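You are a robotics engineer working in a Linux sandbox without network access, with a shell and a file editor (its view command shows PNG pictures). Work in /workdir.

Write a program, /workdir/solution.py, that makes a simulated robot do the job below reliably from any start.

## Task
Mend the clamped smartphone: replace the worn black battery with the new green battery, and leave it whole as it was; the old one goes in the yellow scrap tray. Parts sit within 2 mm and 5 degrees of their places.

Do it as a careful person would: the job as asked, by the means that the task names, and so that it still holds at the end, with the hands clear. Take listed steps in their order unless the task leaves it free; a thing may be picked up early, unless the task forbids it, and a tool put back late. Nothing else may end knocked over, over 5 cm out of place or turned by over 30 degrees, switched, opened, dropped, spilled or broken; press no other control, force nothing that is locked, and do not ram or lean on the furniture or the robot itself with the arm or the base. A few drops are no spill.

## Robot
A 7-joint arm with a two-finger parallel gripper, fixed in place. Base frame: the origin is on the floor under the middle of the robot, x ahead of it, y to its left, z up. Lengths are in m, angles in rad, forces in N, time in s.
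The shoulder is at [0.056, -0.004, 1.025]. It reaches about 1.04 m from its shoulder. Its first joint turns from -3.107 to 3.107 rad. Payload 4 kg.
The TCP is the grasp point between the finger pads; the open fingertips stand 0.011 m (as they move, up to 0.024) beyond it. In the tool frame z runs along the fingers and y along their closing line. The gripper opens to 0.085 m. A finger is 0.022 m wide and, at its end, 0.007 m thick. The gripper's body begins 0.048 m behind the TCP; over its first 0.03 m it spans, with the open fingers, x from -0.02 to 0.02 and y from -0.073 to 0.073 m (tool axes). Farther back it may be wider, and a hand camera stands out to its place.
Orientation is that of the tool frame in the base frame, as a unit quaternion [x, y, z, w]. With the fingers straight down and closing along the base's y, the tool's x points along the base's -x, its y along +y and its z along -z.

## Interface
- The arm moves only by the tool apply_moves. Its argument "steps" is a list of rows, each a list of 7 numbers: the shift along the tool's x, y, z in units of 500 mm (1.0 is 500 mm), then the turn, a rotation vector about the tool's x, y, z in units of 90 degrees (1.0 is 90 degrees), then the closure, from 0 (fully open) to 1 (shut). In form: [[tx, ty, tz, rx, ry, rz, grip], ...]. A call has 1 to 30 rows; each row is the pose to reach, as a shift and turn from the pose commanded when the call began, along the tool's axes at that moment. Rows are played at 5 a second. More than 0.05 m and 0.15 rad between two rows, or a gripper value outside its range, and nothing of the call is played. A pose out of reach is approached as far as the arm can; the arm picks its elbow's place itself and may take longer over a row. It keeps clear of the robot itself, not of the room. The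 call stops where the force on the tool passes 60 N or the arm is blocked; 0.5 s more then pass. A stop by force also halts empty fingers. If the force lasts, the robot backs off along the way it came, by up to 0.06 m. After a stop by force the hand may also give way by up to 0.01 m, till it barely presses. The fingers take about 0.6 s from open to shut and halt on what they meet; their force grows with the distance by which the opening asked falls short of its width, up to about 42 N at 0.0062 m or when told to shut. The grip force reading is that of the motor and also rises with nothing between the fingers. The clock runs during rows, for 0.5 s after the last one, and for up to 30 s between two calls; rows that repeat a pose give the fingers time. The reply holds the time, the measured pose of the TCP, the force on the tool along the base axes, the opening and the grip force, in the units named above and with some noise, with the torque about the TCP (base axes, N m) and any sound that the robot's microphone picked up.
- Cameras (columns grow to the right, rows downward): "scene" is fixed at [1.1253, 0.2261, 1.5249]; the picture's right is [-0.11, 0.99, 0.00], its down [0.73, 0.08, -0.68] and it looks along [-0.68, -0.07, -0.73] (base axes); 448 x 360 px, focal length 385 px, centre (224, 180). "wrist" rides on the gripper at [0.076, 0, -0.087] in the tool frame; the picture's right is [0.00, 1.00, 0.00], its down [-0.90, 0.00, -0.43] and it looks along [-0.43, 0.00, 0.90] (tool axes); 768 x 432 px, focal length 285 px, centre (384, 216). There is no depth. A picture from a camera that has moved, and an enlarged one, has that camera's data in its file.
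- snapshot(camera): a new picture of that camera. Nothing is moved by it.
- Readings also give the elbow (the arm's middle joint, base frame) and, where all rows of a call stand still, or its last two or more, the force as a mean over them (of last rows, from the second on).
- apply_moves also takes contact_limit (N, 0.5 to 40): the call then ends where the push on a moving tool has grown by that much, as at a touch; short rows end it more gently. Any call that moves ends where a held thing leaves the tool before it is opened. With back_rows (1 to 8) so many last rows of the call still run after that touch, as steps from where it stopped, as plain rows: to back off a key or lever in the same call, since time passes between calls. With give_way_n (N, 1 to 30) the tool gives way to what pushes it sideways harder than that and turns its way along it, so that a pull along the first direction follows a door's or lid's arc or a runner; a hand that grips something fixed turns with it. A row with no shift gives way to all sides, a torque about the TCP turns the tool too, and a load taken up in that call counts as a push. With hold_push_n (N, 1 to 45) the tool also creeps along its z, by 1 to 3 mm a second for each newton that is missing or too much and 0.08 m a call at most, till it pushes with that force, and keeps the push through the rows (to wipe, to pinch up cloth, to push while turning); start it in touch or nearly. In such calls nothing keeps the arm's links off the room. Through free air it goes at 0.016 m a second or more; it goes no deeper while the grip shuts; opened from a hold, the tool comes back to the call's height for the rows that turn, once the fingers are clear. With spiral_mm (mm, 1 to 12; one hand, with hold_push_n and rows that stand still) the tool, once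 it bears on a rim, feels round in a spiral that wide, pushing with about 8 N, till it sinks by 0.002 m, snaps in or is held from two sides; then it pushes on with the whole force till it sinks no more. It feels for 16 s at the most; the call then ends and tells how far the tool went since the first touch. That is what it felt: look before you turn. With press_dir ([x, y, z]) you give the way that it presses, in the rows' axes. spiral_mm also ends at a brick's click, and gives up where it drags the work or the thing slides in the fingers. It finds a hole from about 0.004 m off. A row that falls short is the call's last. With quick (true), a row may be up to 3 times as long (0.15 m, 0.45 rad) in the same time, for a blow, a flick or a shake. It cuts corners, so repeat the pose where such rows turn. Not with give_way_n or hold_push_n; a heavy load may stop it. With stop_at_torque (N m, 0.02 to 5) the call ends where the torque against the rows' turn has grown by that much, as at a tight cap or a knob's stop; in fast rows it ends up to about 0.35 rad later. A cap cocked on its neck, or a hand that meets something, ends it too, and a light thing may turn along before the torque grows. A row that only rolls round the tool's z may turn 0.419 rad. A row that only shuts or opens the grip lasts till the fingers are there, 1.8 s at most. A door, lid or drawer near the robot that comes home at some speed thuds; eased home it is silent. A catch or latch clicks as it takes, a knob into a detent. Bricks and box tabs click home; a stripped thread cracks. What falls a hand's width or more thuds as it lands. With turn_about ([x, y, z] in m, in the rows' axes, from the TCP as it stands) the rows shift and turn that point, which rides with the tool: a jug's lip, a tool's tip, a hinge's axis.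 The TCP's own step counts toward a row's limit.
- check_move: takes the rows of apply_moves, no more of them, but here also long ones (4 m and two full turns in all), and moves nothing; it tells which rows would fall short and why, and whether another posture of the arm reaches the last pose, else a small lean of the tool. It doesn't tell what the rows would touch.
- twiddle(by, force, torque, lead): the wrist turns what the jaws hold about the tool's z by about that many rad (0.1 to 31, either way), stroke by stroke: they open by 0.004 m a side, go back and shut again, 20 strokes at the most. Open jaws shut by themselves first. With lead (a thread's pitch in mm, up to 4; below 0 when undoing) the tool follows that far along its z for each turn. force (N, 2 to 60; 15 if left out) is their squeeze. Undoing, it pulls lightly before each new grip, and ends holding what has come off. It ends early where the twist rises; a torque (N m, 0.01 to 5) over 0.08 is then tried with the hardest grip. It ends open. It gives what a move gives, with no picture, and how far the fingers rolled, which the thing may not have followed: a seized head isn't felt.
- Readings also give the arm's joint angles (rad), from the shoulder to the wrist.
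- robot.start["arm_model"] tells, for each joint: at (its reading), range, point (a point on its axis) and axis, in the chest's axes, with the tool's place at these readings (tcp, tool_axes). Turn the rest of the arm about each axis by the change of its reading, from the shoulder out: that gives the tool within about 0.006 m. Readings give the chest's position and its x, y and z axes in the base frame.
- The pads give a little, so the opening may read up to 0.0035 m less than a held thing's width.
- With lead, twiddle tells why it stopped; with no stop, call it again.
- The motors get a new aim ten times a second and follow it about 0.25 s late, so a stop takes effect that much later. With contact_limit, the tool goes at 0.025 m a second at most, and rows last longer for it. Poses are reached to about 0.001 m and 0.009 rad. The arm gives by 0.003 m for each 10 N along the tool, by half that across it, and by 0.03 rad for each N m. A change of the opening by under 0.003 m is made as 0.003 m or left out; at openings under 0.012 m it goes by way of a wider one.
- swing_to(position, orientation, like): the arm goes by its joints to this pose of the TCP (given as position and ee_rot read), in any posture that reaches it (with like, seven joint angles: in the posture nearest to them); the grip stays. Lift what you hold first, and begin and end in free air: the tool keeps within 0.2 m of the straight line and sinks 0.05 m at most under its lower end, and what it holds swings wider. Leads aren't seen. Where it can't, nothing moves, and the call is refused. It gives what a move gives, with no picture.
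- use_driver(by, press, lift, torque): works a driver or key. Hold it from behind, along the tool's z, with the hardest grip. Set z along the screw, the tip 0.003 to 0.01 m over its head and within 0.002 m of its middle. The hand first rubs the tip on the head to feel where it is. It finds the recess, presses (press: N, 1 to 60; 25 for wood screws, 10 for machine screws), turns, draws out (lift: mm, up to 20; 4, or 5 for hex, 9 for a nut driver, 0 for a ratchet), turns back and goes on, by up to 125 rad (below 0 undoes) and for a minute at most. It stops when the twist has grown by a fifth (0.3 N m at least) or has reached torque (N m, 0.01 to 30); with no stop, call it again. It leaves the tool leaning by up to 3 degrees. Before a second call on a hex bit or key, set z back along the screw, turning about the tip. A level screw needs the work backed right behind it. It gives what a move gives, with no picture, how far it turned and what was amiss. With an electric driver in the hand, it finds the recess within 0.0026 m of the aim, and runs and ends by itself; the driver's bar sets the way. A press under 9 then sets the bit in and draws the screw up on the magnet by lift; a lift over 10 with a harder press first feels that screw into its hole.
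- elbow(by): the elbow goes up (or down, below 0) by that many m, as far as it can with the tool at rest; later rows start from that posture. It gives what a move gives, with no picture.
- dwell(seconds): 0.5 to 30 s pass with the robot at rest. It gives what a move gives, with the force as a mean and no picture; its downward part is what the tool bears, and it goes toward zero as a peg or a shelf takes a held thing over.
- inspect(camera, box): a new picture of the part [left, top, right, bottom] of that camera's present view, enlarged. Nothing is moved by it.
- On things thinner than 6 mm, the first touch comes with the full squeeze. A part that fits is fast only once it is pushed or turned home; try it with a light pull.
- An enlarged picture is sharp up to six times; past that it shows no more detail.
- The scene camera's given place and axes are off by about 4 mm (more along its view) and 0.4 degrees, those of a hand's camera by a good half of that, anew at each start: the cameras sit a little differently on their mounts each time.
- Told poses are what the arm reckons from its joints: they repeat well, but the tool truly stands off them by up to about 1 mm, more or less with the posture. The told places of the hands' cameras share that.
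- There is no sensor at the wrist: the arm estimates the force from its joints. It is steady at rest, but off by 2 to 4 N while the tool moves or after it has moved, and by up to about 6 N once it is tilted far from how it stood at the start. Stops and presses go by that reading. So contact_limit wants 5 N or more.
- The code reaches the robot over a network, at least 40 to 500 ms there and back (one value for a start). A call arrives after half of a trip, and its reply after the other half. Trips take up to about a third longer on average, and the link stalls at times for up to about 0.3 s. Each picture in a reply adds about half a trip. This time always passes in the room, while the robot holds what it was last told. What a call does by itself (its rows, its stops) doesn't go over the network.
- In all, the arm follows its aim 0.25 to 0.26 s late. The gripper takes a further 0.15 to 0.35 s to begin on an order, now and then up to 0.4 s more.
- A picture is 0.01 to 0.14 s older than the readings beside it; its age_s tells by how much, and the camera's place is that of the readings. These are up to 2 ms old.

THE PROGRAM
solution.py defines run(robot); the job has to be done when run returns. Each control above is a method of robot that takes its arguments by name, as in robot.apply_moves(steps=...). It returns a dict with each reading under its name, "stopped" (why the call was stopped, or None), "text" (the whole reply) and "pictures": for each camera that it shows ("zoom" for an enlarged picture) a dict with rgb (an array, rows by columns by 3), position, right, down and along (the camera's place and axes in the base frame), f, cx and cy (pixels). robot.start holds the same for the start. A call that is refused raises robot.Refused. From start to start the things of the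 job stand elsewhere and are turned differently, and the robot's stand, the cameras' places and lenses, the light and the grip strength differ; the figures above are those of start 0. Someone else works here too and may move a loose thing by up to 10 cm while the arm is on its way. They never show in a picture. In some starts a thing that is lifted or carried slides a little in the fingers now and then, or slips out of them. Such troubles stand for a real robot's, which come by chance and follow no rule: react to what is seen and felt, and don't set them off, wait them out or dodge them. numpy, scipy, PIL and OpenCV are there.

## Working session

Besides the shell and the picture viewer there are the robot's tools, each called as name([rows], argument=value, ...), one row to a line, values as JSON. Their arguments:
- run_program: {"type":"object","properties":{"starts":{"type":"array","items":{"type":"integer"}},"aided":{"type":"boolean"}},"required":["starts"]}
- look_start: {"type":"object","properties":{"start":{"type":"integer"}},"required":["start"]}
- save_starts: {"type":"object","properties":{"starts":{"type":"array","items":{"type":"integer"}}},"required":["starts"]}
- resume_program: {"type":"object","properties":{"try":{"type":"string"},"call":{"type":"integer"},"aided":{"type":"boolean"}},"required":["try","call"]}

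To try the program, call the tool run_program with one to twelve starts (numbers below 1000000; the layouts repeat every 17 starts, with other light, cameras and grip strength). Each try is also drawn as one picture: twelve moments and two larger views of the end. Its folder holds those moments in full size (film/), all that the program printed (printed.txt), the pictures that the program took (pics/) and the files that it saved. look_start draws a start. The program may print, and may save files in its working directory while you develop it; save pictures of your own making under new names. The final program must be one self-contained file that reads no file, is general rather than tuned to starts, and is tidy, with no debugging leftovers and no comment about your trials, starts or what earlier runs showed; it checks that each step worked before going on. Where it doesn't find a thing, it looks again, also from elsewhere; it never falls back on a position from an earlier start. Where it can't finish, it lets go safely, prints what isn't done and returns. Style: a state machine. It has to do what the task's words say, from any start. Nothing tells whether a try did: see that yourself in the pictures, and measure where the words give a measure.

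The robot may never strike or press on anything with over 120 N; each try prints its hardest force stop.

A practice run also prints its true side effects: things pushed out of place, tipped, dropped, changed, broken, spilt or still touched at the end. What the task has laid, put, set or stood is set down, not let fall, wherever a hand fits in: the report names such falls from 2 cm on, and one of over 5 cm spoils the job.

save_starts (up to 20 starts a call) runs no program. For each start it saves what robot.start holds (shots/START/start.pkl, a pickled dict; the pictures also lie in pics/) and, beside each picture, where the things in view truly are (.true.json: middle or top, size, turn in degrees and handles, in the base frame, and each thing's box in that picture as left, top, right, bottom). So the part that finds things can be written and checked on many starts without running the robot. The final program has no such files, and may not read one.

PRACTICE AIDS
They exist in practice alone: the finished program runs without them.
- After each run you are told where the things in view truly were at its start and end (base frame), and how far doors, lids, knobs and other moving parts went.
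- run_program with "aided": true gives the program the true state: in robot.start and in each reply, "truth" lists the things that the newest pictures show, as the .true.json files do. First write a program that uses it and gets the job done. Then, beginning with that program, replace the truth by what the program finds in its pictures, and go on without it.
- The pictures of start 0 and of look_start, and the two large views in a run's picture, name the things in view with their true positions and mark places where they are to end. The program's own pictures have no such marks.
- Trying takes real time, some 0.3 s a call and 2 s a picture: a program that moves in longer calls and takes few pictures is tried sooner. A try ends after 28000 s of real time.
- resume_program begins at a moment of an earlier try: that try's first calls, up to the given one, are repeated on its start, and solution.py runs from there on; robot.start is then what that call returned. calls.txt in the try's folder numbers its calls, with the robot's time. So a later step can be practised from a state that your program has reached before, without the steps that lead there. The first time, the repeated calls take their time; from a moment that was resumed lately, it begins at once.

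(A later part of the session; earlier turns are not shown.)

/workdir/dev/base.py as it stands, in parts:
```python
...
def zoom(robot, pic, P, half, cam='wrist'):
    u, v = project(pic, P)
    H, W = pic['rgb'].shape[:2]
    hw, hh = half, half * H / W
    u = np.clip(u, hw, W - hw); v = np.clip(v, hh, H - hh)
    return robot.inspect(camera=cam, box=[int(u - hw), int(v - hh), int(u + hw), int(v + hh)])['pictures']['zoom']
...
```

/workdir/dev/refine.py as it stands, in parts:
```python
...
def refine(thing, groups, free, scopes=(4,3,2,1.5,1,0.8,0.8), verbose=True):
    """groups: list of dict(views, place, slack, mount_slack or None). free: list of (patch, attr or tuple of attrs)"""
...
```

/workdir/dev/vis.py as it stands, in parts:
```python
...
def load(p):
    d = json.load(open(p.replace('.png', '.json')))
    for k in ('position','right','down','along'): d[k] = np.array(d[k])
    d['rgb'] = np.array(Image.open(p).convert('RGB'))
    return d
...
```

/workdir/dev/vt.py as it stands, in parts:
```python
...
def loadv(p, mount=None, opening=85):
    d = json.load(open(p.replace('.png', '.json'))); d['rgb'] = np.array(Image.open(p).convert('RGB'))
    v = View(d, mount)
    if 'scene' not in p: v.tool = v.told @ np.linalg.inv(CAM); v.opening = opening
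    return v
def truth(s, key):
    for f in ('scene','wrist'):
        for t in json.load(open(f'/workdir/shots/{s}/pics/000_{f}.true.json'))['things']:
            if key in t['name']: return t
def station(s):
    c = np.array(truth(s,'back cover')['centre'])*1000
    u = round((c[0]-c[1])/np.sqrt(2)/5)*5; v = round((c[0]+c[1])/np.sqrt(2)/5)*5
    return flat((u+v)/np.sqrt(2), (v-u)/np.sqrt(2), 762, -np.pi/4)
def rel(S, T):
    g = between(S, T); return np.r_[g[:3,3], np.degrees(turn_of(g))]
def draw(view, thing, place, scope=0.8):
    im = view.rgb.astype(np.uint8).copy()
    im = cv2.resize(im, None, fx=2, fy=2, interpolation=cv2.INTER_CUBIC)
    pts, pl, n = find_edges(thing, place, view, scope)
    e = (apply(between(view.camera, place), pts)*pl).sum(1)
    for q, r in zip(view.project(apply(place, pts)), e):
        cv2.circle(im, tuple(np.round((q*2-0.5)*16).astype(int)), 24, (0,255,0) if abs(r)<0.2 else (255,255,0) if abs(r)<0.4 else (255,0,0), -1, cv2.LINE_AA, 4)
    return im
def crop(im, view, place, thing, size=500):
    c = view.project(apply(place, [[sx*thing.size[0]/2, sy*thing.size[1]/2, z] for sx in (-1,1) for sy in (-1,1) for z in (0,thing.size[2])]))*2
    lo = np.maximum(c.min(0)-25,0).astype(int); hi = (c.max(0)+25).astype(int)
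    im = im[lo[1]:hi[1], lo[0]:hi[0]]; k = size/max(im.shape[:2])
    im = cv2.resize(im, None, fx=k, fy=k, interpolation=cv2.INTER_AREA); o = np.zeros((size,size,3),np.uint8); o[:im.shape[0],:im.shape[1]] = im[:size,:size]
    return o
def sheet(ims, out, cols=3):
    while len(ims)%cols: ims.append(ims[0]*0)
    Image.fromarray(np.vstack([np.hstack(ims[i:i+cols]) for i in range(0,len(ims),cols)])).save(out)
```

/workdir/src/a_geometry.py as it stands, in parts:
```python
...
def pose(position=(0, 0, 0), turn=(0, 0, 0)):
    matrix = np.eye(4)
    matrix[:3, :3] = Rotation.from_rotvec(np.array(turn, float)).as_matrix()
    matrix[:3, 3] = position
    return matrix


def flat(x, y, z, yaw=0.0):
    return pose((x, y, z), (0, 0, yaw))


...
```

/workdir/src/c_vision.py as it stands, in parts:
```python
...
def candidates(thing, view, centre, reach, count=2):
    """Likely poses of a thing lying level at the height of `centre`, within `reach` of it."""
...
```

```bash
cd /workdir; cat > /tmp/t3.py <<'E'
exec(open('/workdir/dev/refine.py').read())
import pickle
Ms = pickle.load(open('/workdir/dev/mounts.pkl','rb'))
groups=[]; tg=[]; SS=(0,9,13,14,4)
for s in SS:
    z = sorted(glob.glob(f'/workdir/runs/015_start{s}/pics/*zoom.png')); S=station(s)
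    vs=[loadv(p,Ms[s]) for p in z[5:7]]
    t=truth(s,'green'); c=np.array(t['centre'])*1000
    t0=time.time(); cs=candidates(FRESH, vs[0], np.r_[c[:2],766], 100)
    T,q,_=fit(FRESH, cs[0], vs, (10,10,10,.3,.3,.3), reach=5)
    print(s,'cand',[rel(S,x)[[0,1,5]] for x in cs],'fit',rel(S,T@pose((0,0,2.5))),round(q,2),'true',rel(S,flat(*c,np.radians(t['yaw'])))[[0,1,2,5]],t['tilt'], round(time.time()-t0,2))
    groups.append(dict(views=vs,place=T,slack=(3,3,3,.1,.1,.1)))
    if len(z)>7:
        vs=[loadv(p,Ms[s]) for p in z[7:9]]
        t=truth(s,'yellow'); c=np.array(t['top'])*1000
        cs=candidates(TRAY, vs[0], np.r_[c[:2],762], 100)
        T,q,_=fit(TRAY, cs[0], vs, (10,10,.01,.001,.001,.3), reach=5)
        print('  tray',[rel(S,x)[[0,1,5]] for x in cs],'fit',rel(S,T),round(q,2),'true',rel(S,flat(*c,np.radians(t['yaw'])))[[0,1,2,5]])
        tg.append(dict(views=vs,place=T,slack=(3,3,1e-6,1e-6,1e-6,.1)))
free=[(0,a) for a in ('length','width','radius','top','foot')]+[(1,a) for a in ('x','length','width','top')]+[(2,a) for a in('x','y','length','width')]
th,out=refine(FRESH,groups,free,scopes=(2,1.5,1,.8,.8))
for s,(T,M) in zip(SS,out): print(rel(station(s),T@pose((0,0,2.5))))
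ims=[crop(draw(g['views'][1],th,T),g['views'][1],T,th) for g,(T,M) in list(zip(groups,out))[:4]]
th,out=refine(TRAY,tg,[(0,a) for a in ('length','width','radius','top','foot')],scopes=(2,1.5,1,.8,.8))
ims+=[crop(draw(g['views'][1],th,T),g['views'][1],T,th) for g,(T,M) in list(zip(tg,out))[:2]]
sheet(ims,'/tmp/m1.png')
E
python /tmp/t3.py
```

```text
0 cand [array([140.61,  20.01,  -7.5 ]), array([141.54,  20.94, -37.5 ])] fit [140.11  18.53   8.64  16.86   0.97  -2.08] 0.82 true [140.61  18.16   9.    -2.  ] 17 0.2
  tray [array([259.21, -14.17, 180.  ]), array([259.21, -14.17,  -0.  ])] fit [260.11 -15.51  -0.     0.     0.01 179.84] 0.68 true [260.82 -15.78   4.     0.  ]
9 cand [array([148.38, -17.41,  15.  ]), array([148.38, -15.56, -15.  ])] fit [150.34 -17.57   2.1    0.08   0.63  13.55] 0.69 true [149.3  -16.49   2.    14.  ] 0 0.19
  tray [array([261.03, -12.24, 180.  ]), array([261.03, -12.24,  -0.  ])] fit [264.04 -13.    -0.     0.    -0.   176.69] 0.67 true [261.03 -12.24   4.    -3.  ]
13 cand [array([165.58, -61.05,  -0.  ]), array([165.58, -61.05,  30.  ])] fit [165.19 -60.46   8.92  -0.49   0.08  -0.03] 0.94 true [164.66 -60.12   9.     0.  ] 0 0.18
14 cand [array([136.51, -55.17,  -0.  ]), array([136.51, -53.32, -30.  ])] fit [136.3  -55.71   8.59  -0.5    0.57  -3.93] 0.86 true [134.66 -55.17   9.    -4.  ] 0 0.17
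4 cand [array([178.59, -29.21,  -0.  ]), array([179.52, -33.84,  30.  ])] fit [179.22 -29.11   6.9  -11.34   0.14  -0.1 ] 0.75 true [178.59 -29.21   7.     0.  ] 11 0.17
  tray [array([274.05, -18.61, 180.  ]), array([274.05, -18.61,  -0.  ])] fit [276.14 -18.23   0.     0.    -0.02 178.97] 0.66 true [274.05 -18.61   4.    -1.  ]
green [ 4.    0.   63.19 43.75  2.09  4.1   0.79] n 650 / 650 med|e| 0.051 in 0.90
orange [-32.03   0.     7.68  43.65   0.3    2.14   0.  ] n 380 / 390 med|e| 0.076 in 0.82
light [27.59 -0.03  9.11 39.98  0.3   5.    5.  ] n 364 / 365 med|e| 0.044 in 0.84
[139.85  18.36   9.42  16.61   0.56  -2.12]
[150.07 -17.66   3.03   0.09   0.5   13.54]
[164.95 -60.53   9.72  -0.17  -0.28   0.03]
[136.   -55.73   9.27  -0.11  -0.36  -3.98]
[178.94 -29.16   7.37 -10.35   0.36  -0.04]
yellow [  0.     0.    83.67 125.03   6.9   18.96   6.54] n 665 / 670 med|e| 0.116 in 0.82
```

View /tmp/m1.png

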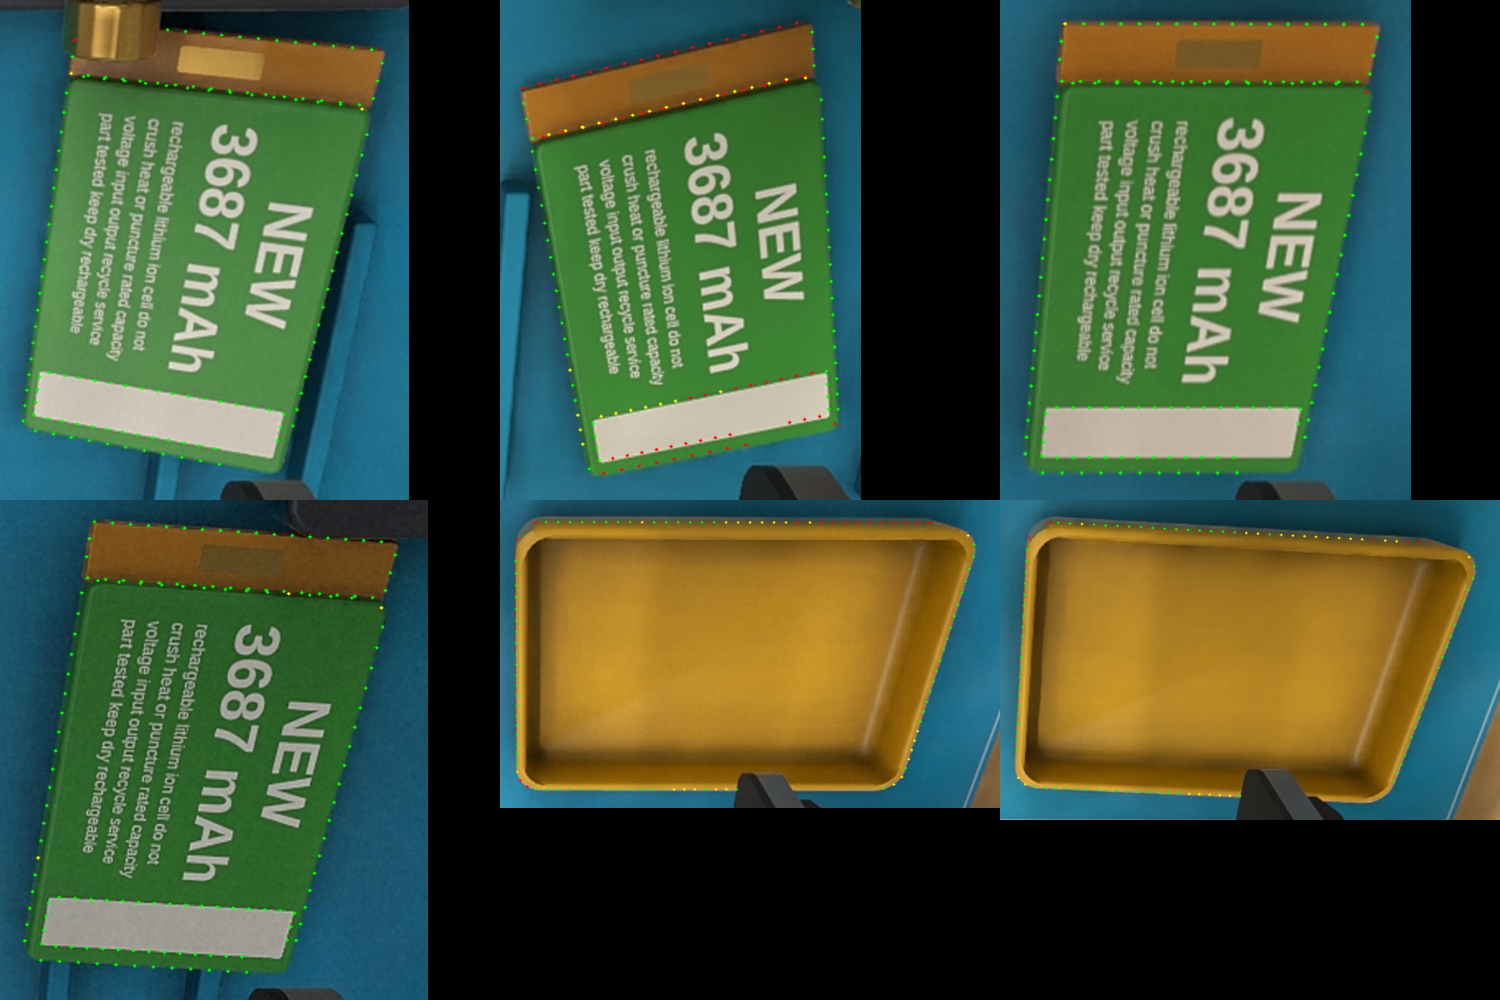

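```bash
cd /workdir; grep -rho "the commanded pose now lies.*" runs/ | cut -c1-300 | sort | uniq -c | head; head -12 runs/014_start0/calls.txt | cut -c1-220; ls runs/014_start0
```

```text
      5 the commanded pose now lies on the row's line, as far along as the tool got"]
1 3.2 s apply_moves
2 4.4 s apply_moves
3 5.2 s apply_moves
4 6.0 s apply_moves
5 6.8 s apply_moves
6 7.6 s apply_moves
7 8.4 s apply_moves
8 10.0 s apply_moves
9 11.8 s apply_moves
10 11.9 s snapshot
11 12.0 s inspect
12 14.5 s apply_moves
calls.txt
film
film.png
pics
printed.txt
solution.py
```

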